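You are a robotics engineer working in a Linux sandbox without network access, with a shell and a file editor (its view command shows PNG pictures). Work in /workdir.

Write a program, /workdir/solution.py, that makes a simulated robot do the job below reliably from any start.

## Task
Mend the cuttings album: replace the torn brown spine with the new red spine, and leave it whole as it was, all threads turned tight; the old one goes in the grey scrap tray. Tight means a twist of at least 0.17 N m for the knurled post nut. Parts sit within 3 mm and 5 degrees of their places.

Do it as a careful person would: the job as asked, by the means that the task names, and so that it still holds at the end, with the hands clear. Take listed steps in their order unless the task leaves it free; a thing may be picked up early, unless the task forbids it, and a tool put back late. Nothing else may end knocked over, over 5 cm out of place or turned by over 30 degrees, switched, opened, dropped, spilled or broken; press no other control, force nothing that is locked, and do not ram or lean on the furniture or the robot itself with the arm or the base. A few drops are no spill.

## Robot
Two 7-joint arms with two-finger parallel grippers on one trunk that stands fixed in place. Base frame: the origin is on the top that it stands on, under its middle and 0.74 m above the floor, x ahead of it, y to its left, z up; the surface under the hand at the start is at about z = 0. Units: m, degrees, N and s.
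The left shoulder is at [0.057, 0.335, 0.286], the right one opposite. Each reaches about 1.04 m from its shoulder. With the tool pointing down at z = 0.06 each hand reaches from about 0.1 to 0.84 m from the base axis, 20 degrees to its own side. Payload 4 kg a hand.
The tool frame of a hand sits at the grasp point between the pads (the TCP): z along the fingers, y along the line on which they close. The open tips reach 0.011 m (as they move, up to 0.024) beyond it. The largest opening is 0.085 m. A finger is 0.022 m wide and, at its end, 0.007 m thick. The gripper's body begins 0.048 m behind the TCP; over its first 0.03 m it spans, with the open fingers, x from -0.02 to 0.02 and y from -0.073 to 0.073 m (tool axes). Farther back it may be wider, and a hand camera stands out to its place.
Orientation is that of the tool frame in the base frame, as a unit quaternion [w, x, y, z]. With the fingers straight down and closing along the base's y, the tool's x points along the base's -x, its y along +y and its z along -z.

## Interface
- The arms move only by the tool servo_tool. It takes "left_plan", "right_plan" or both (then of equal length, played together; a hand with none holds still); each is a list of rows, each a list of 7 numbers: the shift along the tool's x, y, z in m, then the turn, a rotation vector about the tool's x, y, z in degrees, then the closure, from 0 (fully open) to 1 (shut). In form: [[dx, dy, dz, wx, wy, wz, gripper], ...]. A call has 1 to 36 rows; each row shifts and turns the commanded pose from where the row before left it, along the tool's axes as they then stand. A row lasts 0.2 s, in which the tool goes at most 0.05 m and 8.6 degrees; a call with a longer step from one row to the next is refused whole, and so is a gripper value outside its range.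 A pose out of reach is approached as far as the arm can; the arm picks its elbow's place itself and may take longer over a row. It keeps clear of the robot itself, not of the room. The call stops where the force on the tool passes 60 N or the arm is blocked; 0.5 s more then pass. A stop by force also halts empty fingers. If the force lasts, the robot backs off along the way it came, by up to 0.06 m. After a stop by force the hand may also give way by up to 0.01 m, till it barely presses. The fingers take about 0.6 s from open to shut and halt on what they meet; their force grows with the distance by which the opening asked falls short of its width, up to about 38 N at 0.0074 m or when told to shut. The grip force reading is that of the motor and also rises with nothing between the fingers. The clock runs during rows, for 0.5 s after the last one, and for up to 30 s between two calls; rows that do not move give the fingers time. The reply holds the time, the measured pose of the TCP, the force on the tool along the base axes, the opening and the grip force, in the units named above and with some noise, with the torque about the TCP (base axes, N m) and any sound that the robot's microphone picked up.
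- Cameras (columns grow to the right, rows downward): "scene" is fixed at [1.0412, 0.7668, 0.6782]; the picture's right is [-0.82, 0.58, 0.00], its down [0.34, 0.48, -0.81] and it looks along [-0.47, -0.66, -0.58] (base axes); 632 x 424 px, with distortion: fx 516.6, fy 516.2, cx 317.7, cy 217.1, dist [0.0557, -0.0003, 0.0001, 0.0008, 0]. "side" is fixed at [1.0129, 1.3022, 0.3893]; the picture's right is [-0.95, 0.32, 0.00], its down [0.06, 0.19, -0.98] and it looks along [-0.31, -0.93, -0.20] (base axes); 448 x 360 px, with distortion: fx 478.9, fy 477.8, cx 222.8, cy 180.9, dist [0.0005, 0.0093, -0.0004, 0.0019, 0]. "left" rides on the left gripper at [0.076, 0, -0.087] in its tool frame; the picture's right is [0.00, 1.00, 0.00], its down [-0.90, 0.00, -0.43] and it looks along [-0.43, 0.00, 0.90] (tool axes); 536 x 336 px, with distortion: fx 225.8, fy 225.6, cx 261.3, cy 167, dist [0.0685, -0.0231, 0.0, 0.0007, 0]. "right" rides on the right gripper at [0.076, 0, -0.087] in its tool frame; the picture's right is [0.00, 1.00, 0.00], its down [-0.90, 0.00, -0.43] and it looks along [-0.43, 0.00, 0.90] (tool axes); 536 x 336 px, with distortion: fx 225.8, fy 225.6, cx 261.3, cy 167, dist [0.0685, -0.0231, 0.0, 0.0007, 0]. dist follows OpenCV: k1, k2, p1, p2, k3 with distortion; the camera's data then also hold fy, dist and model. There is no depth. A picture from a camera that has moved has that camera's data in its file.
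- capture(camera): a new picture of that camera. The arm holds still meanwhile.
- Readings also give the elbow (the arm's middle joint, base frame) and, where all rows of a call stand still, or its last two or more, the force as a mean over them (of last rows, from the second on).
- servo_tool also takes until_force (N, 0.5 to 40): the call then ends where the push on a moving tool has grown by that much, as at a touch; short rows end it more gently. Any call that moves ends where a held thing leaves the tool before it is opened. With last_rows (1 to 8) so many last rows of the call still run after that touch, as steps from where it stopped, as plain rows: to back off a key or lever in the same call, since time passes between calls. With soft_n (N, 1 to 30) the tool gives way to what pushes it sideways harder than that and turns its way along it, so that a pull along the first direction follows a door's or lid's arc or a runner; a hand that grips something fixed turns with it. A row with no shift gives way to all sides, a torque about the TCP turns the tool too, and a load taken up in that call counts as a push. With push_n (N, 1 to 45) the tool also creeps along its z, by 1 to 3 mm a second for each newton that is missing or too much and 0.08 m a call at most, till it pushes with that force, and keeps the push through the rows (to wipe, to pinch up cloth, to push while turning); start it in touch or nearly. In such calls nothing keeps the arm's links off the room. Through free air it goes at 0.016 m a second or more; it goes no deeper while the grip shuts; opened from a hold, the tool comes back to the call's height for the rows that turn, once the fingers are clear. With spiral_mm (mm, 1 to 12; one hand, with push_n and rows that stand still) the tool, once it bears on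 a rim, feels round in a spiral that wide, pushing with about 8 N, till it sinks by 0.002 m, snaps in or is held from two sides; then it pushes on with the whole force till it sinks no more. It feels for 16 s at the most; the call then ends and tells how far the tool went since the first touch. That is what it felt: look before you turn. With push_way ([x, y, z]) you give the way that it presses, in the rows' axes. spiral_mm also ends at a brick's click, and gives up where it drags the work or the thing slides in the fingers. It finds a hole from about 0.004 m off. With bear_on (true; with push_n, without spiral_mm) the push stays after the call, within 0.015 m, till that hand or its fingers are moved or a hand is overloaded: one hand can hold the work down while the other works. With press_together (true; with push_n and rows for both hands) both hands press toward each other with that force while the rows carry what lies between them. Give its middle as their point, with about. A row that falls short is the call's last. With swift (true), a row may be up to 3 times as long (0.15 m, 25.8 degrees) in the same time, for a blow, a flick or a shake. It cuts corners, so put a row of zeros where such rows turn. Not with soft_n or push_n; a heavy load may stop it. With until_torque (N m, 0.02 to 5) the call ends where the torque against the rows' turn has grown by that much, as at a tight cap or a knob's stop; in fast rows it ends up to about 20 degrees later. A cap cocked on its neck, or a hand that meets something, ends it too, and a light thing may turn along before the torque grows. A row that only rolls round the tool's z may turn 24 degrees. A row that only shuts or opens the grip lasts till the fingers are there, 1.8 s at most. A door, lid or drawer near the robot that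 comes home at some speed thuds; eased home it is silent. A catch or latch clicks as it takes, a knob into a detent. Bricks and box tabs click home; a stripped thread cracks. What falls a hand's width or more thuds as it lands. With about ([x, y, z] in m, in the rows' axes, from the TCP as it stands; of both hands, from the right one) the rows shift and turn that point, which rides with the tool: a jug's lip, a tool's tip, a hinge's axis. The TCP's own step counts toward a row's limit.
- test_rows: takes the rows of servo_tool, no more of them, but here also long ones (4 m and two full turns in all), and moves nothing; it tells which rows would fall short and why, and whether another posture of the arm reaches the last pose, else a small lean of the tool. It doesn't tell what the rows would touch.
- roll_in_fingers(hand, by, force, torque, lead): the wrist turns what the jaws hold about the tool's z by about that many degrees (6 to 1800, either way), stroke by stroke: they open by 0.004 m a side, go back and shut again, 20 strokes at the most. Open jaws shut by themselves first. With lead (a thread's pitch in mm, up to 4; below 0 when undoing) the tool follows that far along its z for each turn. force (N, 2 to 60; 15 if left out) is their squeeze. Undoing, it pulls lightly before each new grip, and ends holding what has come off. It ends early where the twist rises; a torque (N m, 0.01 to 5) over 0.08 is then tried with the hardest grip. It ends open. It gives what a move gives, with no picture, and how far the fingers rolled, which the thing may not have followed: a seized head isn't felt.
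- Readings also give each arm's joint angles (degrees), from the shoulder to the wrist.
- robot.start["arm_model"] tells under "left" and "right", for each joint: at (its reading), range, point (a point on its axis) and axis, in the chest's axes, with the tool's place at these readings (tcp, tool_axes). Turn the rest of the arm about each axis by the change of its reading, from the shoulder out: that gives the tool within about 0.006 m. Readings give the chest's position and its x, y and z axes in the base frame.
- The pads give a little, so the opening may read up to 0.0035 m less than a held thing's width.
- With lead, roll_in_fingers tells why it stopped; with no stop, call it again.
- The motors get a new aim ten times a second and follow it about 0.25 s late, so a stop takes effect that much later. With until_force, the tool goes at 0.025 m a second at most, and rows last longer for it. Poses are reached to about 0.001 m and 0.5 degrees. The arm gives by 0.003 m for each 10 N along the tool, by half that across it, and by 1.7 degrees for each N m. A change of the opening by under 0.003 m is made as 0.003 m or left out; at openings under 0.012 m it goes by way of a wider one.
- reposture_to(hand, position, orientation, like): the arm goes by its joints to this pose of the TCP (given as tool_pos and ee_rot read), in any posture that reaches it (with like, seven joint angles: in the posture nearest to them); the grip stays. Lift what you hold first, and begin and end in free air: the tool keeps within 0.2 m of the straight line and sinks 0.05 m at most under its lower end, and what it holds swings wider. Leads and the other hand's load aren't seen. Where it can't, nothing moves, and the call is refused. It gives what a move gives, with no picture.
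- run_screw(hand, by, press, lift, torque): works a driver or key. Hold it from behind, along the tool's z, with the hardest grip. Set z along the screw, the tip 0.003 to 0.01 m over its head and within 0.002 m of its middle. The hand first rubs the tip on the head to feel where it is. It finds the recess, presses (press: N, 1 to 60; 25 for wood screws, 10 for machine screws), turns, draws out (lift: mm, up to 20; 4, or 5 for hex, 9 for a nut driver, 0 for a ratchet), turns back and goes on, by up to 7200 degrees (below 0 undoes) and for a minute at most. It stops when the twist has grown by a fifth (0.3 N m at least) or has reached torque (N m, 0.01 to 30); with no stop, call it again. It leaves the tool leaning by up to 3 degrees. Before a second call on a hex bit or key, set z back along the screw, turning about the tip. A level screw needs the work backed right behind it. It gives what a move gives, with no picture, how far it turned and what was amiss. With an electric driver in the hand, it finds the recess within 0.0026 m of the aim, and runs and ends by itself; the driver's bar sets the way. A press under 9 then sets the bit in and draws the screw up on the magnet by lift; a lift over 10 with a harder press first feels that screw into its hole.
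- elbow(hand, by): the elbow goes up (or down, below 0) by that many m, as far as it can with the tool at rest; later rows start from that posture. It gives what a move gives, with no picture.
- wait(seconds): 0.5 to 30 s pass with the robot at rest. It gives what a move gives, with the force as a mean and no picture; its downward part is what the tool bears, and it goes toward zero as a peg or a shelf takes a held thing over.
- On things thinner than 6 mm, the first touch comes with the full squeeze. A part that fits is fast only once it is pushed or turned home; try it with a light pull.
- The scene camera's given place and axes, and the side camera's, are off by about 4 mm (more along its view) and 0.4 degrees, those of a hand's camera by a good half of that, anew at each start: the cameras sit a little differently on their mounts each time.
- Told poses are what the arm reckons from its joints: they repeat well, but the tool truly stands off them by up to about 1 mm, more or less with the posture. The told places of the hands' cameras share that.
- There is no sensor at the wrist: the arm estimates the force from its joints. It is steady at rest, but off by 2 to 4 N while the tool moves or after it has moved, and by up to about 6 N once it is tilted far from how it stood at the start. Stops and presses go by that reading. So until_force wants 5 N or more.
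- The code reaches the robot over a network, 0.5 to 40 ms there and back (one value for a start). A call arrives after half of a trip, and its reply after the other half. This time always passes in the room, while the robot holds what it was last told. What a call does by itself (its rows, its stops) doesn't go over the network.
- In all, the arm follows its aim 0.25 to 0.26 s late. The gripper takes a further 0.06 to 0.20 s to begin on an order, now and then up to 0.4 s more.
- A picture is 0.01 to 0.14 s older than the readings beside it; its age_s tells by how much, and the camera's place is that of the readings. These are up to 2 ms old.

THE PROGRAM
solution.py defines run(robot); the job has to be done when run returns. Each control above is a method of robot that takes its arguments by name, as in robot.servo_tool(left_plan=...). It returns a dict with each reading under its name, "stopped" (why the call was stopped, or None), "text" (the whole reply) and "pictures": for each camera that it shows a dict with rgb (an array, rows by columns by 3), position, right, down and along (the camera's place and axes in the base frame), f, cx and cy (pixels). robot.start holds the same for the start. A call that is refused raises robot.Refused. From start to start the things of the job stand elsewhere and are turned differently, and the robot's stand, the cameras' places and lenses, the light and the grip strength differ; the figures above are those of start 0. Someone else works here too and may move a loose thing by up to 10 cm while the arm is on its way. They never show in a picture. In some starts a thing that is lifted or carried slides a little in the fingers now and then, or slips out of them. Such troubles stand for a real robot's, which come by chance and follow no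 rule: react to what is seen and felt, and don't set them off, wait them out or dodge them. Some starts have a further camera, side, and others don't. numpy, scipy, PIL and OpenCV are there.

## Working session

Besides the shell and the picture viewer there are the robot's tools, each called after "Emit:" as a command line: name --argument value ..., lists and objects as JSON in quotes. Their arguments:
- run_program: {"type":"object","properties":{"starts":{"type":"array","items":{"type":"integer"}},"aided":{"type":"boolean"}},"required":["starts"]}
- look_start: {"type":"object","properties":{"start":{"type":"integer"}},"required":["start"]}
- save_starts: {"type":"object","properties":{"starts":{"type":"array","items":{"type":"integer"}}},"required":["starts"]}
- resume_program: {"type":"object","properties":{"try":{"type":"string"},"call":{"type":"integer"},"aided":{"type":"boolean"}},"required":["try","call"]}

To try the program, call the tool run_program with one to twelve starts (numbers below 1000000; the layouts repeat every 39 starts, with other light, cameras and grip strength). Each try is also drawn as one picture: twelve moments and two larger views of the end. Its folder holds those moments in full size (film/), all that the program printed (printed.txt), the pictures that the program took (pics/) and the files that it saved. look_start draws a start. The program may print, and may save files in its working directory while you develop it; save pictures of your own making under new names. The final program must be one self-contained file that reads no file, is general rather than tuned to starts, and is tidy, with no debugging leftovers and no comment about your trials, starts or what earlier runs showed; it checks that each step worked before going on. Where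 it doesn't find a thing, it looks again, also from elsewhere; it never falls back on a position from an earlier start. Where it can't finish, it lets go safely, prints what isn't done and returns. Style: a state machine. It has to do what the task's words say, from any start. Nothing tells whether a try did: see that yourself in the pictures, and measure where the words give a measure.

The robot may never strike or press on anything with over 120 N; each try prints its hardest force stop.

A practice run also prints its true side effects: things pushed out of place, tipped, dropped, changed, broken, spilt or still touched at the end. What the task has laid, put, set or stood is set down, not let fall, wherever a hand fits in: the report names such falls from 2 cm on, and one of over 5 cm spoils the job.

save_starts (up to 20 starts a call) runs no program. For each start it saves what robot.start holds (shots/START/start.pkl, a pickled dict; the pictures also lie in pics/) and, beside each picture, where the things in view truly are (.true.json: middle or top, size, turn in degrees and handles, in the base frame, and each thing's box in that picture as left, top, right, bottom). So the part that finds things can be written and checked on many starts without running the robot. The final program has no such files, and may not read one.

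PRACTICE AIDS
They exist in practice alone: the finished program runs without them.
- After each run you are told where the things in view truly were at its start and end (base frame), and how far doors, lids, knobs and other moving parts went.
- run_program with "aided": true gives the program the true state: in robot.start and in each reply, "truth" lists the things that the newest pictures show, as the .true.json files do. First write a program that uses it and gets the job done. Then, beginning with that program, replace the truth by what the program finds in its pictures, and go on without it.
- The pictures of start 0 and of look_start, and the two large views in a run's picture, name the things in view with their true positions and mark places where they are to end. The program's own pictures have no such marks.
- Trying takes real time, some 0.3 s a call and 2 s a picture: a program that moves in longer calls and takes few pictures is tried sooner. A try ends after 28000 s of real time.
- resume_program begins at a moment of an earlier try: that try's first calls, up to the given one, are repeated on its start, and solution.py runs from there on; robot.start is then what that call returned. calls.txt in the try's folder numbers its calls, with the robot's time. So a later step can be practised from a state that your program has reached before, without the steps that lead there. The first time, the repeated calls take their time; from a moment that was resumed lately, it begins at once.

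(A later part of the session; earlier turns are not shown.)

Emit:
run_program --starts '[219,220,221,222,223,224,225,226,227,228,229,230]'

```text
start 219: the program ran to its end; ended at 1212 s after 522 calls; force stops 0; side effects: none; picture: runs/037_start219/film.png
truly, at the start (base frame, m): green album block middle [0.584, 0.109, 0.03], turned 107.0 degrees; new red spine middle [0.474, 0.449, 0.026], turned 89.0 degrees; packing strip middle [0.648, 0.128, 0.043], turned 107.0 degrees; brass clamp bar middle [0.648, 0.128, 0.05], turned 107.0 degrees; knurled post nut middle [0.669, 0.056, 0.059], turned 107.0 degrees; knurled post nut middle [0.626, 0.2, 0.059], turned 107.0 degrees; torn brown spine middle [0.649, 0.128, 0.023], turned 107.0 degrees; grey scrap tray top [0.532, -0.209, 0.004], turned 79.0 degrees; grey scrap tray middle [0.532, -0.209, 0.015], turned 79.0 degrees; album leaflet middle [0.246, 0.033, 0.133], turned 74.0 degrees; small yellow t-shirt middle [0.302, -0.403, 0.043], its own corners (two of the hem, then the upper outer ends) [[0.365, -0.415, 0.007], [0.286, -0.427, 0.007], [0.279, -0.335, 0.026], [0.357, -0.46, 0.006]], the middle of its top edge [0.211, -0.349, 0.006], 15% lying open; small linen hamper middle [0.305, -0.402, 0.045], turned 90.0 degrees; spine rest middle [0.473, 0.449, 0.018], turned 89.0 degrees
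truly, at the end (base frame, m): green album block middle [0.585, 0.108, 0.03], turned 107.0 degrees; new red spine middle [0.65, 0.127, 0.023], turned 107.0 degrees; packing strip middle [0.648, 0.127, 0.043], turned 107.0 degrees; brass clamp bar middle [0.648, 0.127, 0.05], turned 107.0 degrees; knurled post nut middle [0.669, 0.055, 0.059], turned -16.0 degrees; knurled post nut middle [0.626, 0.199, 0.059], turned -13.0 degrees; torn brown spine middle [0.537, -0.21, 0.008], turned 79.0 degrees; grey scrap tray top [0.532, -0.209, 0.004], turned 79.0 degrees; small yellow t-shirt middle [0.302, -0.403, 0.043], its own corners (two of the hem, then the upper outer ends) [[0.365, -0.415, 0.007], [0.286, -0.427, 0.007], [0.279, -0.335, 0.026], [0.357, -0.46, 0.006]], the middle of its top edge [0.211, -0.349, 0.006], 15% lying open; small linen hamper middle [0.305, -0.402, 0.045], turned 90.0 degrees; spine rest middle [0.472, 0.449, 0.018], turned 89.0 degrees; red patch plug middle [0.281, 0.583, 0.007], turned 90.0 degrees; red patch lead middle [0.394, 0.6, 0.003]; red patch plug middle [0.281, 0.617, 0.007], turned 90.0 degrees; white patch plug middle [0.281, 0.644, 0.007], turned 90.0 degrees; white patch lead middle [0.394, 0.66, 0.003]
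1212 The album is mended.

start 220: the program ran to its end; ended at 1257 s after 538 calls; force stops 0; side effects: none; picture: runs/037_start220/film.png
truly, at the start (base frame, m): green album block middle [0.317, 0.139, 0.03], turned 164.0 degrees; new red spine middle [0.009, 0.143, 0.026], turned 160.0 degrees; packing strip middle [0.335, 0.202, 0.043], turned 164.0 degrees; brass clamp bar middle [0.335, 0.202, 0.05], turned 164.0 degrees; knurled post nut middle [0.407, 0.182, 0.059], turned 164.0 degrees; knurled post nut middle [0.263, 0.223, 0.059], turned 164.0 degrees; torn brown spine middle [0.336, 0.204, 0.023], turned 164.0 degrees; grey scrap tray top [0.69, 0.194, 0.004], turned 165.0 degrees; album leaflet middle [0.427, -0.173, 0.133], turned 168.0 degrees
truly, at the end (base frame, m): green album block middle [0.317, 0.139, 0.03], turned 164.0 degrees; new red spine middle [0.336, 0.204, 0.023], turned 164.0 degrees; packing strip middle [0.336, 0.203, 0.043], turned 164.0 degrees; brass clamp bar middle [0.335, 0.203, 0.05], turned 164.0 degrees; knurled post nut middle [0.408, 0.182, 0.059], turned 42.0 degrees; knurled post nut middle [0.264, 0.223, 0.059], turned 50.0 degrees; torn brown spine middle [0.693, 0.201, 0.008], turned 165.0 degrees; grey scrap tray top [0.69, 0.194, 0.004], turned 165.0 degrees; album leaflet middle [0.427, -0.173, 0.133], turned 168.0 degrees
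1257 The album is mended.

start 221: the program ran to its end; ended at 1426 s after 657 calls; force stops 0; side effects: none; picture: runs/037_start221/film.png
truly, at the start (base frame, m): green album block middle [0.592, 0.131, 0.03], turned 73.0 degrees; new red spine middle [0.549, 0.492, 0.023], turned 99.0 degrees; packing strip middle [0.655, 0.111, 0.043], turned 73.0 degrees; brass clamp bar middle [0.655, 0.111, 0.05], turned 73.0 degrees; knurled post nut middle [0.632, 0.039, 0.059], turned 73.0 degrees; knurled post nut middle [0.677, 0.183, 0.059], turned 73.0 degrees; torn brown spine middle [0.656, 0.11, 0.023], turned 73.0 degrees; grey scrap tray top [0.535, -0.183, 0.004], turned 102.0 degrees; album leaflet middle [0.262, 0.148, 0.133], turned 93.0 degrees; grey scrap tray middle [0.535, -0.183, 0.015], turned 102.0 degrees; spine rest middle [0.479, 0.451, 0.018], turned 69.0 degrees; small yellow t-shirt middle [0.302, -0.403, 0.043], its own corners (two of the hem, then the upper outer ends) [[0.364, -0.415, 0.007], [0.285, -0.428, 0.007], [0.278, -0.335, 0.026], [0.357, -0.46, 0.006]], the middle of its top edge [0.211, -0.349, 0.006], 15% lying open; small linen hamper middle [0.305, -0.402, 0.045], turned 90.0 degrees
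truly, at the end (base frame, m): green album block middle [0.592, 0.129, 0.03], turned 72.0 degrees; new red spine middle [0.656, 0.108, 0.023], turned 72.0 degrees; packing strip middle [0.654, 0.109, 0.043], turned 72.0 degrees; brass clamp bar middle [0.654, 0.109, 0.05], turned 72.0 degrees; knurled post nut middle [0.632, 0.038, 0.059], turned -51.0 degrees; knurled post nut middle [0.678, 0.18, 0.059], turned -46.0 degrees; torn brown spine middle [0.546, -0.181, 0.008], turned 102.0 degrees; grey scrap tray top [0.535, -0.183, 0.004], turned 102.0 degrees; small yellow t-shirt middle [0.302, -0.403, 0.043], its own corners (two of the hem, then the upper outer ends) [[0.364, -0.415, 0.007], [0.285, -0.428, 0.007], [0.278, -0.335, 0.026], [0.357, -0.46, 0.006]], the middle of its top edge [0.211, -0.349, 0.006], 15% lying open; small linen hamper middle [0.305, -0.402, 0.045], turned 90.0 degrees; red patch plug middle [0.281, 0.583, 0.007], turned 90.0 degrees; spine rest middle [0.478, 0.451, 0.018], turned 69.0 degrees; red patch lead middle [0.394, 0.599, 0.003]; red patch plug middle [0.281, 0.617, 0.007], turned 90.0 degrees; white patch plug middle [0.281, 0.644, 0.007], turned 90.0 degrees; white patch lead middle [0.394, 0.66, 0.003]
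608 Trouble while putting the brown spine in the tray: the brown spine slipped out of the fingers.
738 Trouble while fitting the red spine: the red spine slipped out of the fingers.
1122 Trouble while turning the post nuts tight: the post nut slipped out of the fingers.
1426 The album is mended.

start 222: the program ran to its end; ended at 1634 s after 904 calls; force stops 0; side effects: none; picture: runs/037_start222/film.png
truly, at the start (base frame, m): green album block middle [0.516, 0.115, 0.03], turned 106.0 degrees; new red spine middle [0.501, 0.44, 0.026], turned 122.0 degrees; packing strip middle [0.579, 0.133, 0.043], turned 106.0 degrees; brass clamp bar middle [0.579, 0.133, 0.05], turned 106.0 degrees; knurled post nut middle [0.599, 0.061, 0.059], turned 106.0 degrees; knurled post nut middle [0.559, 0.205, 0.059], turned 106.0 degrees; torn brown spine middle [0.581, 0.134, 0.023], turned 106.0 degrees; grey scrap tray top [0.558, -0.22, 0.004], turned 101.0 degrees; spine rest middle [0.5, 0.439, 0.018], turned 122.0 degrees; album leaflet middle [0.253, 0.088, 0.133], turned 88.0 degrees; grey scrap tray middle [0.558, -0.22, 0.015], turned 101.0 degrees; small yellow t-shirt middle [0.302, -0.403, 0.043], its own corners (two of the hem, then the upper outer ends) [[0.365, -0.415, 0.007], [0.286, -0.427, 0.007], [0.279, -0.335, 0.026], [0.357, -0.46, 0.006]], the middle of its top edge [0.211, -0.349, 0.006], 15% lying open; small linen hamper middle [0.305, -0.402, 0.045], turned 90.0 degrees; red patch lead middle [0.394, 0.6, 0.003]; red patch plug middle [0.281, 0.583, 0.007], turned 90.0 degrees
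truly, at the end (base frame, m): green album block middle [0.515, 0.115, 0.03], turned 106.0 degrees; new red spine middle [0.581, 0.134, 0.023], turned 106.0 degrees; packing strip middle [0.577, 0.134, 0.043], turned 86.0 degrees; brass clamp bar middle [0.578, 0.134, 0.05], turned 106.0 degrees; knurled post nut middle [0.6, 0.062, 0.059], turned -6.0 degrees; knurled post nut middle [0.558, 0.206, 0.059], turned -61.0 degrees; torn brown spine middle [0.566, -0.218, 0.008], turned 100.0 degrees; grey scrap tray top [0.558, -0.22, 0.004], turned 101.0 degrees; small yellow t-shirt middle [0.302, -0.403, 0.043], its own corners (two of the hem, then the upper outer ends) [[0.365, -0.415, 0.007], [0.286, -0.427, 0.007], [0.279, -0.335, 0.026], [0.357, -0.46, 0.006]], the middle of its top edge [0.211, -0.349, 0.006], 15% lying open; small linen hamper middle [0.305, -0.402, 0.045], turned 90.0 degrees; red patch plug middle [0.281, 0.583, 0.007], turned 90.0 degrees; red patch lead middle [0.394, 0.6, 0.003]; spine rest middle [0.499, 0.439, 0.018], turned 122.0 degrees; red patch plug middle [0.281, 0.617, 0.007], turned 90.0 degrees; white patch plug middle [0.281, 0.644, 0.007], turned 90.0 degrees; white patch lead middle [0.394, 0.66, 0.003]
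747 Trouble while putting the packing strip back: the packing strip slipped out of the fingers.
791 Trouble while putting the packing strip back: the packing strip has to be laid flat first.
922 Trouble while putting the packing strip back: the packing strip slipped out of the fingers.
968 Trouble while putting the packing strip back: the packing strip has to be laid flat first.
1121 Trouble while putting the packing strip back: the packing strip slipped out of the fingers.
1634 The album is mended.

start 223: the program ran to its end; ended at 1235 s after 523 calls; force stops 0; side effects: none; picture: runs/037_start223/film.png
truly, at the start (base frame, m): green album block middle [0.604, 0.112, 0.03], turned 94.0 degrees; new red spine middle [0.483, 0.416, 0.026], turned 84.0 degrees; packing strip middle [0.67, 0.117, 0.043], turned 94.0 degrees; brass clamp bar middle [0.67, 0.117, 0.05], turned 94.0 degrees; knurled post nut middle [0.675, 0.042, 0.059], turned 94.0 degrees; knurled post nut middle [0.665, 0.192, 0.059], turned 94.0 degrees; torn brown spine middle [0.672, 0.117, 0.023], turned 94.0 degrees; grey scrap tray top [0.509, -0.188, 0.004], turned 86.0 degrees; grey scrap tray middle [0.509, -0.188, 0.015], turned 86.0 degrees; spine rest middle [0.47, 0.42, 0.018], turned 83.0 degrees; album leaflet middle [0.211, -0.021, 0.133], turned 102.0 degrees; small yellow t-shirt middle [0.302, -0.403, 0.043], its own corners (two of the hem, then the upper outer ends) [[0.365, -0.415, 0.007], [0.286, -0.427, 0.007], [0.279, -0.335, 0.026], [0.357, -0.46, 0.006]], the middle of its top edge [0.211, -0.349, 0.006], 15% lying open; small linen hamper middle [0.305, -0.402, 0.045], turned 90.0 degrees; red patch lead middle [0.394, 0.6, 0.003];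 red patch plug middle [0.281, 0.583, 0.007], turned 90.0 degrees
truly, at the end (base frame, m): green album block middle [0.603, 0.113, 0.03], turned 94.0 degrees; new red spine middle [0.671, 0.117, 0.023], turned 94.0 degrees; packing strip middle [0.669, 0.117, 0.043], turned 94.0 degrees; brass clamp bar middle [0.669, 0.117, 0.05], turned 94.0 degrees; knurled post nut middle [0.674, 0.043, 0.059], turned -43.0 degrees; knurled post nut middle [0.663, 0.192, 0.059], turned -25.0 degrees; torn brown spine middle [0.517, -0.191, 0.008], turned 86.0 degrees; grey scrap tray top [0.509, -0.188, 0.004], turned 86.0 degrees; small yellow t-shirt middle [0.302, -0.403, 0.043], its own corners (two of the hem, then the upper outer ends) [[0.365, -0.415, 0.007], [0.286, -0.427, 0.007], [0.279, -0.335, 0.026], [0.357, -0.46, 0.006]], the middle of its top edge [0.211, -0.349, 0.006], 15% lying open; small linen hamper middle [0.305, -0.402, 0.045], turned 90.0 degrees; red patch plug middle [0.281, 0.583, 0.007], turned 90.0 degrees; red patch lead middle [0.394, 0.6, 0.003]; spine rest middle [0.47, 0.42, 0.018], turned 83.0 degrees; red patch plug middle [0.281, 0.617, 0.007], turned 90.0 degrees; white patch plug middle [0.281, 0.644, 0.007], turned 90.0 degrees; white patch lead middle [0.394, 0.66, 0.003]
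1235 The album is mended.

start 224: the program ran to its end; ended at 1270 s after 551 calls; force stops 0; side effects: none; picture: runs/037_start224/film.png
truly, at the start (base frame, m): green album block middle [0.459, 0.019, 0.03], turned 65.0 degrees; new red spine middle [0.535, 0.311, 0.004], turned 74.0 degrees; packing strip middle [0.519, -0.009, 0.043], turned 65.0 degrees; brass clamp bar middle [0.519, -0.009, 0.05], turned 65.0 degrees; knurled post nut middle [0.487, -0.077, 0.059], turned 65.0 degrees; knurled post nut middle [0.55, 0.059, 0.059], turned 65.0 degrees; torn brown spine middle [0.52, -0.01, 0.023], turned 65.0 degrees; grey scrap tray top [0.441, -0.344, 0.004], turned 91.0 degrees; grey scrap tray middle [0.441, -0.344, 0.015], turned 91.0 degrees; album leaflet middle [0.192, 0.049, 0.133], turned 91.0 degrees; small yellow t-shirt middle [0.252, -0.503, 0.043], its own corners (two of the hem, then the upper outer ends) [[0.315, -0.515, 0.007], [0.236, -0.528, 0.007], [0.229, -0.435, 0.026], [0.307, -0.56, 0.006]], the middle of its top edge [0.161, -0.449, 0.006], 15% lying open; spine rest middle [0.414, 0.318, 0.018], turned 98.0 degrees; small linen hamper middle [0.255, -0.502, 0.045], turned 90.0 degrees
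truly, at the end (base frame, m): green album block middle [0.459, 0.019, 0.03], turned 65.0 degrees; new red spine middle [0.52, -0.01, 0.023], turned 65.0 degrees; packing strip middle [0.519, -0.008, 0.043], turned 65.0 degrees; brass clamp bar middle [0.519, -0.009, 0.05], turned 65.0 degrees; knurled post nut middle [0.488, -0.077, 0.059], turned -57.0 degrees; knurled post nut middle [0.55, 0.06, 0.059], turned -51.0 degrees; torn brown spine middle [0.449, -0.346, 0.008], turned 91.0 degrees; grey scrap tray top [0.441, -0.344, 0.004], turned 91.0 degrees; red patch lead middle [0.344, 0.5, 0.003]; white patch lead middle [0.344, 0.56, 0.003]; red patch plug middle [0.231, 0.517, 0.007], turned 90.0 degrees; red patch plug middle [0.231, 0.483, 0.007], turned 90.0 degrees; white patch plug middle [0.231, 0.544, 0.007], turned 90.0 degrees; white patch plug middle [0.231, 0.578, 0.007], turned 90.0 degrees; grey scrap tray middle [0.441, -0.344, 0.015], turned 91.0 degrees; small yellow t-shirt middle [0.252, -0.503, 0.043], its own corners (two of the hem, then the upper outer ends) [[0.315, -0.515, 0.007], [0.236, -0.528, 0.007], [0.229, -0.435, 0.026], [0.307, -0.56, 0.006]], the middle of its top edge [0.161, -0.449, 0.006], 15% lying open
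1270 The album is mended.

start 225: the program ran to its end; ended at 1243 s after 511 calls; force stops 0; side effects: none; picture: runs/037_start225/film.png
truly, at the start (base frame, m): green album block middle [0.594, -0.071, 0.03], turned 105.0 degrees; new red spine middle [0.566, 0.226, 0.023], turned 48.0 degrees; packing strip middle [0.658, -0.054, 0.043], turned 105.0 degrees; brass clamp bar middle [0.658, -0.054, 0.05], turned 105.0 degrees; knurled post nut middle [0.678, -0.126, 0.059], turned 105.0 degrees; knurled post nut middle [0.638, 0.019, 0.059], turned 105.0 degrees; torn brown spine middle [0.66, -0.053, 0.023], turned 105.0 degrees; grey scrap tray top [0.516, -0.383, 0.004], turned 93.0 degrees; album leaflet middle [0.259, -0.019, 0.133], turned 72.0 degrees; spine rest middle [0.516, 0.223, 0.018], turned 67.0 degrees; grey scrap tray middle [0.516, -0.383, 0.015], turned 93.0 degrees; small yellow t-shirt middle [0.302, -0.603, 0.043], its own corners (two of the hem, then the upper outer ends) [[0.365, -0.615, 0.007], [0.286, -0.627, 0.007], [0.279, -0.535, 0.026], [0.357, -0.66, 0.006]], the middle of its top edge [0.211, -0.549, 0.006], 15% lying open; small linen hamper middle [0.305, -0.602, 0.045], turned 90.0 degrees; red patch lead middle [0.394, 0.4, 0.003]; red patch plug middle [0.281, 0.383, 0.007], turned 90.0 degrees
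truly, at the end (base frame, m): green album block middle [0.595, -0.071, 0.03], turned 105.0 degrees; new red spine middle [0.661, -0.054, 0.023], turned 105.0 degrees; packing strip middle [0.659, -0.054, 0.043], turned 105.0 degrees; brass clamp bar middle [0.659, -0.054, 0.05], turned 105.0 degrees; knurled post nut middle [0.678, -0.127, 0.059], turned -31.0 degrees; knurled post nut middle [0.64, 0.018, 0.059], turned -15.0 degrees; torn brown spine middle [0.525, -0.383, 0.008], turned 93.0 degrees; grey scrap tray top [0.516, -0.383, 0.004], turned 93.0 degrees; white patch lead middle [0.394, 0.46, 0.003]; red patch plug middle [0.281, 0.417, 0.007], turned 90.0 degrees; red patch lead middle [0.394, 0.4, 0.003]; red patch plug middle [0.281, 0.383, 0.007], turned 90.0 degrees; album leaflet middle [0.259, -0.019, 0.133], turned 72.0 degrees; grey scrap tray middle [0.516, -0.383, 0.015], turned 93.0 degrees; small yellow t-shirt middle [0.302, -0.603, 0.043], its own corners (two of the hem, then the upper outer ends) [[0.365, -0.615, 0.007], [0.286, -0.627, 0.007], [0.279, -0.535, 0.026], [0.357, -0.66, 0.006]], the middle of its top edge [0.211, -0.549, 0.006], 15% lying open; small linen hamper middle [0.305, -0.602, 0.045], turned 90.0 degrees
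truly, parts that move: blue mailer front wall turns from 90 (shut) to 0 (open) degrees: 0 at the start, 0 to 0 on the way, 0 at the end
1243 The album is mended.

start 226: the program ran to its end; ended at 1293 s after 561 calls; force stops 0; side effects: none; picture: runs/037_start226/film.png
truly, at the start (base frame, m): green album block middle [0.572, -0.074, 0.03], turned 117.0 degrees; new red spine middle [0.562, 0.261, 0.007], turned -84.0 degrees; packing strip middle [0.63, -0.044, 0.043], turned 117.0 degrees; brass clamp bar middle [0.63, -0.044, 0.05], turned 117.0 degrees; knurled post nut middle [0.665, -0.11, 0.059], turned 117.0 degrees; knurled post nut middle [0.596, 0.023, 0.059], turned 117.0 degrees; torn brown spine middle [0.632, -0.043, 0.023], turned 117.0 degrees; grey scrap tray top [0.519, -0.421, 0.004], turned 92.0 degrees; album leaflet middle [0.219, -0.035, 0.133], turned 102.0 degrees; grey scrap tray middle [0.519, -0.421, 0.015], turned 92.0 degrees; spine rest middle [0.515, 0.245, 0.018], turned 95.0 degrees; small yellow t-shirt middle [0.302, -0.603, 0.043], its own corners (two of the hem, then the upper outer ends) [[0.365, -0.615, 0.007], [0.286, -0.627, 0.007], [0.279, -0.535, 0.026], [0.357, -0.66, 0.006]], the middle of its top edge [0.211, -0.549, 0.006], 15% lying open; small linen hamper middle [0.305, -0.602, 0.045], turned 90.0 degrees
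truly, at the end (base frame, m): green album block middle [0.573, -0.075, 0.03], turned 117.0 degrees; new red spine middle [0.633, -0.044, 0.023], turned 117.0 degrees; packing strip middle [0.632, -0.045, 0.043], turned 117.0 degrees; brass clamp bar middle [0.631, -0.045, 0.05], turned 117.0 degrees; knurled post nut middle [0.666, -0.112, 0.059], turned -6.0 degrees; knurled post nut middle [0.598, 0.022, 0.059], turned -19.0 degrees; torn brown spine middle [0.528, -0.422, 0.008], turned 91.0 degrees; grey scrap tray top [0.519, -0.421, 0.004], turned 92.0 degrees; white patch lead middle [0.394, 0.46, 0.003]; white patch plug middle [0.281, 0.478, 0.007], turned 90.0 degrees; white patch plug middle [0.281, 0.444, 0.007], turned 90.0 degrees; red patch plug middle [0.281, 0.417, 0.007], turned 90.0 degrees; red patch lead middle [0.394, 0.4, 0.003]; red patch plug middle [0.281, 0.383, 0.007], turned 90.0 degrees; album leaflet middle [0.219, -0.035, 0.133], turned 102.0 degrees; grey scrap tray middle [0.519, -0.421, 0.015], turned 92.0 degrees
1293 The album is mended.

start 227: the program ran to its end; ended at 1283 s after 573 calls; force stops 0; side effects: none; picture: runs/037_start227/film.png
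truly, at the start (base frame, m): green album block middle [0.613, 0.039, 0.03], turned 91.0 degrees; new red spine middle [0.506, 0.313, 0.026], turned 97.0 degrees; packing strip middle [0.679, 0.04, 0.043], turned 91.0 degrees; brass clamp bar middle [0.679, 0.04, 0.05], turned 91.0 degrees; knurled post nut middle [0.68, -0.035, 0.059], turned 91.0 degrees; knurled post nut middle [0.678, 0.115, 0.059], turned 91.0 degrees; torn brown spine middle [0.681, 0.04, 0.023], turned 91.0 degrees; grey scrap tray top [0.496, -0.304, 0.004], turned 91.0 degrees; grey scrap tray middle [0.496, -0.304, 0.015], turned 91.0 degrees; small yellow t-shirt middle [0.302, -0.503, 0.043], its own corners (two of the hem, then the upper outer ends) [[0.365, -0.515, 0.007], [0.286, -0.527, 0.007], [0.279, -0.435, 0.026], [0.357, -0.56, 0.006]], the middle of its top edge [0.211, -0.449, 0.006], 15% lying open; small linen hamper middle [0.305, -0.502, 0.045], turned 90.0 degrees; spine rest middle [0.504, 0.313, 0.018], turned 97.0 degrees; album leaflet middle [0.193, -0.033, 0.133], turned 100.0 degrees
truly, at the end (base frame, m): green album block middle [0.614, 0.039, 0.03], turned 90.0 degrees; new red spine middle [0.682, 0.039, 0.023], turned 90.0 degrees; packing strip middle [0.68, 0.039, 0.043], turned 90.0 degrees; brass clamp bar middle [0.68, 0.039, 0.05], turned 90.0 degrees; knurled post nut middle [0.681, -0.036, 0.059], turned -47.0 degrees; knurled post nut middle [0.68, 0.114, 0.059], turned -30.0 degrees; torn brown spine middle [0.502, -0.303, 0.008], turned 91.0 degrees; grey scrap tray top [0.496, -0.304, 0.004], turned 91.0 degrees; red patch lead middle [0.394, 0.5, 0.003]; red patch plug middle [0.281, 0.517, 0.007], turned 90.0 degrees; red patch plug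 middle [0.281, 0.483, 0.007], turned 90.0 degrees; white patch plug middle [0.281, 0.544, 0.007], turned 90.0 degrees; white patch lead middle [0.394, 0.56, 0.003]; white patch plug middle [0.281, 0.578, 0.007], turned 90.0 degrees; small yellow t-shirt middle [0.302, -0.503, 0.043], its own corners (two of the hem, then the upper outer ends) [[0.365, -0.515, 0.007], [0.286, -0.527, 0.007], [0.279, -0.435, 0.026], [0.357, -0.56, 0.006]], the middle of its top edge [0.211, -0.449, 0.006], 15% lying open; album leaflet middle [0.193, -0.033, 0.133], turned 100.0 degrees
1283 The album is mended.

start 228: the program ran to its end; ended at 1295 s after 549 calls; force stops 0; side effects: none; picture: runs/037_start228/film.png
truly, at the start (base frame, m): green album block middle [0.503, 0.017, 0.03], turned 66.0 degrees; new red spine middle [0.534, 0.411, 0.007], turned -90.0 degrees; packing strip middle [0.563, -0.01, 0.043], turned 66.0 degrees; brass clamp bar middle [0.563, -0.01, 0.05], turned 66.0 degrees; knurled post nut middle [0.533, -0.079, 0.059], turned 66.0 degrees; knurled post nut middle [0.594, 0.058, 0.059], turned 66.0 degrees; torn brown spine middle [0.565, -0.011, 0.023], turned 66.0 degrees; grey scrap tray top [0.511, -0.323, 0.004], turned 82.0 degrees; grey scrap tray middle [0.511, -0.323, 0.015], turned 82.0 degrees; spine rest middle [0.479, 0.326, 0.018], turned 85.0 degrees; album leaflet middle [0.184, -0.04, 0.133], turned 94.0 degrees; small yellow t-shirt middle [0.302, -0.503, 0.043], its own corners (two of the hem, then the upper outer ends) [[0.365, -0.515, 0.007], [0.286, -0.527, 0.007], [0.279, -0.435, 0.026], [0.357, -0.56, 0.006]], the middle of its top edge [0.211, -0.449, 0.006], 15% lying open; small linen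 hamper middle [0.305, -0.502, 0.045], turned 90.0 degrees; red patch lead middle [0.394, 0.5, 0.003]
truly, at the end (base frame, m): green album block middle [0.502, 0.016, 0.03], turned 65.0 degrees; new red spine middle [0.564, -0.013, 0.023], turned 65.0 degrees; packing strip middle [0.563, -0.012, 0.043], turned 65.0 degrees; brass clamp bar middle [0.562, -0.011, 0.05], turned 65.0 degrees; knurled post nut middle [0.531, -0.08, 0.059], turned -56.0 degrees; knurled post nut middle [0.594, 0.057, 0.059], turned -67.0 degrees; torn brown spine middle [0.517, -0.323, 0.008], turned 81.0 degrees; grey scrap tray top [0.511, -0.323, 0.004], turned 82.0 degrees; red patch lead middle [0.394, 0.5, 0.003]; red patch plug middle [0.281, 0.517, 0.007], turned 90.0 degrees; red patch plug middle [0.281, 0.483, 0.007], turned 90.0 degrees; white patch plug middle [0.281, 0.544, 0.007], turned 90.0 degrees; white patch lead middle [0.394, 0.56, 0.003]; white patch plug middle [0.281, 0.578, 0.007], turned 90.0 degrees; small yellow t-shirt middle [0.302, -0.503, 0.043], its own corners (two of the hem, then the upper outer ends) [[0.365, -0.515, 0.007], [0.286, -0.527, 0.007], [0.279, -0.435, 0.026], [0.357, -0.56, 0.006]], the middle of its top edge [0.211, -0.449, 0.006], 15% lying open; album leaflet middle [0.184, -0.04, 0.133], turned 94.0 degrees
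1295 The album is mended.

start 229: the program ran to its end; ended at 1491 s after 715 calls; force stops 0; side effects: none; picture: runs/037_start229/film.png
truly, at the start (base frame, m): green album block middle [0.572, 0.038, 0.03], turned 88.0 degrees; new red spine middle [0.611, 0.335, 0.007], turned -88.0 degrees; packing strip middle [0.638, 0.036, 0.043], turned 88.0 degrees; brass clamp bar middle [0.638, 0.036, 0.05], turned 88.0 degrees; knurled post nut middle [0.635, -0.039, 0.059], turned 88.0 degrees; knurled post nut middle [0.641, 0.111, 0.059], turned 88.0 degrees; torn brown spine middle [0.64, 0.036, 0.023], turned 88.0 degrees; grey scrap tray top [0.546, -0.311, 0.004], turned 85.0 degrees; album leaflet middle [0.243, 0.001, 0.133], turned 71.0 degrees; spine rest middle [0.511, 0.346, 0.018], turned 68.0 degrees; grey scrap tray middle [0.546, -0.311, 0.015], turned 85.0 degrees; red patch lead middle [0.394, 0.499, 0.003]; small yellow t-shirt middle [0.302, -0.503, 0.043], its own corners (two of the hem, then the upper outer ends) [[0.364, -0.515, 0.007], [0.285, -0.528, 0.007], [0.278, -0.435, 0.026], [0.357, -0.56, 0.006]], the middle of its top edge [0.211, -0.449, 0.006], 15% lying open; red patch plug middle [0.281, 0.483, 0.007], turned 90.0 degrees; small linen hamper middle [0.305, -0.502, 0.045], turned 90.0 degrees
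truly, at the end (base frame, m): green album block middle [0.572, 0.037, 0.03], turned 88.0 degrees; new red spine middle [0.639, 0.035, 0.023], turned 88.0 degrees; packing strip middle [0.638, 0.035, 0.043], turned 88.0 degrees; brass clamp bar middle [0.637, 0.035, 0.05], turned 88.0 degrees; knurled post nut middle [0.635, -0.04, 0.059], turned 140.0 degrees; knurled post nut middle [0.64, 0.11, 0.059], turned -36.0 degrees; torn brown spine middle [0.56, -0.312, 0.008], turned 85.0 degrees; grey scrap tray top [0.549, -0.311, 0.004], turned 84.0 degrees; red patch lead middle [0.394, 0.499, 0.003]; red patch plug middle [0.281, 0.517, 0.007], turned 90.0 degrees; red patch plug middle [0.281, 0.483, 0.007], turned 90.0 degrees; white patch plug middle [0.281, 0.544, 0.007], turned 90.0 degrees; white patch lead middle [0.394, 0.56, 0.003]; white patch plug middle [0.281, 0.578, 0.007], turned 90.0 degrees; small yellow t-shirt middle [0.302, -0.503, 0.043], its own corners (two of the hem, then the upper outer ends) [[0.364, -0.515, 0.007], [0.285, -0.528, 0.007], [0.278, -0.435, 0.026], [0.357, -0.56, 0.006]], the middle of its top edge [0.211, -0.449, 0.006], 15% lying open; small linen hamper middle [0.305, -0.502, 0.045], turned 90.0 degrees
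554 Trouble while taking the clamp bar off: the clamp bar slipped out of the fingers.
685 Trouble while putting the brown spine in the tray: the brown spine slipped out of the fingers.
814 Trouble while fitting the red spine: the red spine slipped out of the fingers.
1492 The album is mended.

start 230: the program ran to its end; ended at 1297 s after 562 calls; force stops 0; side effects: none; picture: runs/037_start230/film.png
truly, at the start (base frame, m): green album block middle [0.436, 0.006, 0.03], turned 88.0 degrees; new red spine middle [0.529, 0.378, 0.026], turned -96.0 degrees; packing strip middle [0.501, 0.004, 0.043], turned 88.0 degrees; brass clamp bar middle [0.501, 0.004, 0.05], turned 88.0 degrees; knurled post nut middle [0.499, -0.071, 0.059], turned 88.0 degrees; knurled post nut middle [0.504, 0.079, 0.059], turned 88.0 degrees; torn brown spine middle [0.503, 0.004, 0.023], turned 88.0 degrees; grey scrap tray top [0.493, -0.328, 0.004], turned 93.0 degrees; grey scrap tray middle [0.493, -0.328, 0.015], turned 93.0 degrees; album leaflet middle [0.186, 0.049, 0.133], turned 95.0 degrees; spine rest middle [0.542, 0.338, 0.018], turned 91.0 degrees; small yellow t-shirt middle [0.302, -0.503, 0.043], its own corners (two of the hem, then the upper outer ends) [[0.365, -0.515, 0.007], [0.286, -0.527, 0.007], [0.279, -0.435, 0.026], [0.357, -0.56, 0.006]], the middle of its top edge [0.211, -0.449, 0.006], 15% lying open; small linen hamper middle [0.305, -0.502, 0.045], turned 90.0 degrees
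truly, at the end (base frame, m): green album block middle [0.435, 0.005, 0.03], turned 88.0 degrees; new red spine middle [0.503, 0.003, 0.023], turned 88.0 degrees; packing strip middle [0.501, 0.004, 0.043], turned 88.0 degrees; brass clamp bar middle [0.501, 0.004, 0.05], turned 88.0 degrees; knurled post nut middle [0.499, -0.072, 0.059], turned -36.0 degrees; knurled post nut middle [0.504, 0.078, 0.059], turned -158.0 degrees; torn brown spine middle [0.503, -0.329, 0.008], turned 94.0 degrees; grey scrap tray top [0.493, -0.328, 0.004], turned 93.0 degrees; red patch lead middle [0.394, 0.5, 0.003]; red patch plug middle [0.281, 0.483, 0.007], turned 90.0 degrees; red patch plug middle [0.281, 0.517, 0.007], turned 90.0 degrees; white patch plug middle [0.281, 0.544, 0.007], turned 90.0 degrees; white patch lead middle [0.394, 0.56, 0.003]; white patch plug middle [0.281, 0.578, 0.007], turned 90.0 degrees; small yellow t-shirt middle [0.302, -0.503, 0.043], its own corners (two of the hem, then the upper outer ends) [[0.365, -0.515, 0.007], [0.286, -0.527, 0.007], [0.279, -0.435, 0.026], [0.357, -0.56, 0.006]], the middle of its top edge [0.211, -0.449, 0.006], 15% lying open; small linen hamper middle [0.305, -0.502, 0.045], turned 90.0 degrees
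822 Trouble while turning the post nuts tight: there is no nut between the fingers.
1297 The album is mended.
```

```bash
cd /workdir && f(){ grep -a -v '   fit\|RECOVER\|identify album\|FIT_\|around' runs/$1/log.txt | awk -v a=$2 -v b=$3 '$1>a && $1<b' | sed 's/stopped in row.*by as mu[ch]*/stop/; s/packing strip/strip/g; s/  */ /g; s/J3,7.*//' | cut -c1-110; }; f 037_start222 725 1200 | grep -v 'held strip True.*w[56]\.' ; echo; f 037_start230 785 900
```

```text
 736.0 #324 held strip True -0.6 -0.1 -19.2 y-0.1 p-0.1 r0.3 w26.0
 741.0 #331 held strip True -0.6 -0.1 -19.1 y-0.1 p-0.1 r0.4 w26.0
 744.1 #336 held strip True -0.6 -0.1 -19.1 y-0.1 p-0.1 r0.4 w26.0
 746.6 #339 servo l stopped in row 1 (left hand): the held thing left the tool; the comman z92.4 w18.0 F [-2.8
 746.6 #339 PRINT Trouble while putting the strip back: the strip slipped out of the fingers.
 746.6 #339 release strip lost
 770.3 #361 identify strip True loose 573.6 133.5 52.8 y105.8 p-0.2 r88.8 cpu12
 770.3 #361 plan strip left (0, 0, 0)
 790.7 #375 PRINT Trouble while putting the strip back: the strip has to be laid flat first.
 801.1 #385 servo l stop z65.4 w5.9 F [-2.5, 1.0, 3.6] 
 801.1 #385 lowered True 0.3 -2.3 -1.0 y0.2 p-0.2 r-0.4
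 801.1 #385 release strip park
 814.9 #397 plan strip left (0, 0, 0)
 835.3 #411 held strip True -0.3 -0.4 -22.3 y0.8 p-5.0 r0.6 w26.0
 841.4 #419 held strip True -0.4 -0.3 -23.3 y0.8 p-6.4 r1.3 w25.5
 846.5 #426 held strip True -0.4 -0.3 -23.2 y1.0 p-6.4 r2.1 w25.5
 850.7 #432 held strip True -0.3 -0.4 -23.0 y0.8 p-6.4 r3.5 w25.5
 856.4 #437 servo l stop z83.2 w25.5 F [-0.2, 0.4, 6.0] 
 858.8 #438 servo l stop z79.0 w25.5 F [0.5, -0.9, 4.2] 
 858.8 #438 lowered False -0.5 -0.5 10.2 y0.0 p0.0 r-0.2
 865.2 #445 held strip True -1.0 -0.3 -23.8 y0.6 p-11.4 r4.0 w25.5
 869.5 #451 held strip True -1.0 -0.2 -23.5 y0.6 p-10.9 r4.7 w25.3
 873.7 #457 held strip True -1.1 -0.3 -24.1 y0.7 p-11.5 r4.6 w25.3
 878.0 #463 held strip True -1.0 -0.2 -23.7 y0.5 p-11.2 r4.0 w25.3
 881.5 #468 held strip True -1.0 -0.3 -23.6 y0.6 p-11.0 r5.6 w25.3
 887.1 #473 servo l stop z83.6 w25.3 F [0.4, 0.9, 3.9] 
 889.4 #474 servo l stop z77.5 w25.3 F [0.1, -0.7, 3.0] 
 889.4 #474 lowered False -1.3 -1.0 8.7 y0.4 p0.3 r-0.6
 896.2 #481 held strip True -1.9 -0.3 -26.1 y0.3 p-15.8 r5.2 w25.3
 900.4 #487 held strip True -1.9 -0.5 -27.8 y0.2 p-15.3 r5.8 w25.3
 905.3 #494 held strip True -3.1 -0.6 -28.8 y0.2 p-15.2 r6.5 w25.3
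 910.3 #501 held strip True -3.1 -0.7 -29.0 y0.3 p-14.9 r7.2 w25.3
 914.5 #507 held strip True -3.0 -0.7 -29.1 y0.3 p-15.0 r7.9 w25.3
 920.3 #512 servo l stop z86.3 w25.3 F [-1.3, 1.1, 4.1] 
 921.8 #513 servo l stopped in row 6 (left hand): the held thing left the tool; the comman z75.3 w16.1 F [-2.2
 921.8 #513 PRINT Trouble while putting the strip back: the strip slipped out of the fingers.
 921.8 #513 release strip lost
 946.9 #536 identify strip True loose 576.3 141.7 52.6 y93.8 p-0.2 r89.3 cpu28
 946.9 #536 plan strip left (0, 0, 0)
 967.5 #550 PRINT Trouble while putting the strip back: the strip has to be laid flat first.
 979.0 #560 servo l stop z66.1 w5.9 F [-2.4, -0.4, 5.4] 
 979.0 #560 lowered True -0.9 -1.6 -0.9 y0.1 p0.2 r0.1
 979.0 #560 release strip park
 992.8 #572 plan strip left (0, 0, 0)
1012.9 #586 held strip True -1.1 -0.3 -21.4 y0.7 p-4.6 r0.7 w26.0
1019.2 #594 held strip True -1.2 -0.3 -21.3 y0.6 p-4.7 r1.4 w26.0
1023.4 #600 held strip True -1.1 -0.4 -21.2 y0.6 p-4.6 r2.2 w26.0
1028.4 #607 held strip True -1.1 -0.4 -21.1 y0.7 p-4.4 r3.0 w26.0
1033.4 #614 held strip True -1.1 -0.4 -21.0 y0.7 p-4.5 r4.1 w26.0
1038.3 #621 held strip True -1.2 -0.4 -20.9 y0.6 p-4.4 r5.3 w26.0
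1044.3 #626 servo l stop z80.3 w26.0 F [0.1, 0.4, 2.7] 
1045.9 #627 servo l stop z78.4 w26.0 F [-2.1, 1.3, 3.8] 
1045.9 #627 lowered False 0.1 0.0 11.8 y0.1 p-0.2 r0.1
1052.4 #634 held strip True -1.4 -0.5 -21.3 y0.4 p-6.7 r6.1 w26.0
1056.7 #640 held strip True -1.1 -0.6 -21.6 y0.5 p-6.7 r6.9 w26.0
1062.5 #645 servo l stop z81.4 w26.0 F [-2.4, -0.5, 2.5] 
1064.4 #646 servo l stop z78.3 w26.0 F [-1.7, -0.4, 1.4] 
1064.4 #646 lowered False -0.6 -0.2 11.2 y0.1 p0.1 r0.0
1070.8 #653 held strip True -1.6 -0.5 -22.1 y0.3 p-10.0 r7.9 w26.0
1075.1 #659 held strip True -1.6 -0.6 -22.3 y0.4 p-10.0 r9.0 w25.5
1081.3 #664 servo l stop z80.9 w26.0 F [-0.2, -1.0, 0.8] 
1083.2 #665 servo l stop z77.8 w25.5 F [2.0, -1.1, 3.9] 
1083.2 #665 lowered False -1.8 0.1 10.5 y-0.1 p-0.1 r-0.2
1090.6 #673 held strip True -2.8 -0.7 -24.8 y-0.0 p-11.9 r9.9 w25.5
1094.8 #679 held strip True -2.1 -0.6 -22.9 y0.2 p-13.4 r11.5 w25.5
1099.8 #686 held strip True -2.3 -0.6 -22.4 y0.4 p-13.9 r12.7 w25.5
1104.0 #692 held strip True -2.3 -0.7 -22.4 y0.2 p-14.2 r13.6 w25.5
1108.3 #698 held strip True -2.3 -0.7 -22.2 y0.4 p-13.9 r14.1 w25.5
1114.2 #703 servo l stop z80.6 w25.5 F [-0.1, 0.7, 3.6] 
1116.3 #704 servo l stop z75.8 w25.5 F [-1.0, 0.0, 6.0] 
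1116.3 #704 lowered False -1.3 -0.6 9.6 y0.2 p0.3 r-0.3
1121.0 #707 servo l stopped in row 1 (left hand): the held thing left the tool; the comman z89.8 w18.0 F [-2.2
1121.0 #707 PRINT Trouble while putting the strip back: the strip slipped out of the fingers.
1121.0 #707 release strip lost
1145.6 #729 identify strip True seat 580.0 135.9 46.0 y105.8 p0.0 r0.0 cpu41
1145.6 #729 plan clamp bar left (0, 0, 0)
1163.3 #742 held clamp bar True -0.1 -0.1 -17.1 y-0.1 p0.6 r0.6 w18.0
1168.5 #749 held clamp bar True -0.1 -0.1 -17.6 y-0.2 p0.4 r0.8 w18.0
1172.7 #755 held clamp bar True 0.1 -0.1 -17.7 y-0.1 p0.3 r0.8 w18.0
1176.6 #761 held clamp bar True 0.0 -0.1 -17.6 y-0.1 p0.3 r0.9 w18.0
1181.2 #768 held clamp bar True 0.0 -0.1 -17.6 y-0.1 p0.3 r0.8 w18.0
1185.1 #774 held clamp bar True -0.0 -0.1 -17.6 y-0.1 p0.3 r0.9 w18.0
1191.6 #779 servo l stop z72.5 w18.0 F [0.1, -2.5, 2.0] 
1191.6 #779 lowered True 0.3 -0.3 0.9 y-0.1 p-0.3 r0.1
1191.6 #779 release clamp bar seat
1193.9 #782 DO_UP_NUTS
1193.9 #782 plan post nut left (90, 0, 0)

 788.4 #387 held post nut True 0.2 0.3 -14.8 y-90.0 p0.0 r0.0 w24.0
 794.1 #394 held post nut True 0.3 0.1 -14.7 y-90.0 p0.0 r0.0 w24.0
 798.7 #399 servo l stop z83.6 w24.0 F [1.2, 0.8, -4.4] 
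 821.5 #400 roll_ l 230.0 the grip shut on nothing z87.1 w0.0 F [0.8, -2.0, 1.2] 
 821.5 #400 PRINT Trouble while turning the post nuts tight: there is no nut between the fingers.
 845.2 #422 identify post nut True loose 551.1 76.2 8.9 y88.3 p0.4 r0.2 cpu9
 845.2 #422 DO_UP_NUTS
 845.2 #422 plan post nut left (90, 0, 0)
 871.3 #439 held post nut True 0.5 0.1 -16.8 y-90.0 p0.0 r0.0 w24.8
 875.8 #446 held post nut True 0.6 0.1 -16.6 y-90.0 p0.0 r0.0 w24.8
 880.4 #451 servo l stop z84.5 w24.8 F [0.8, 0.3, 0.7] 
```

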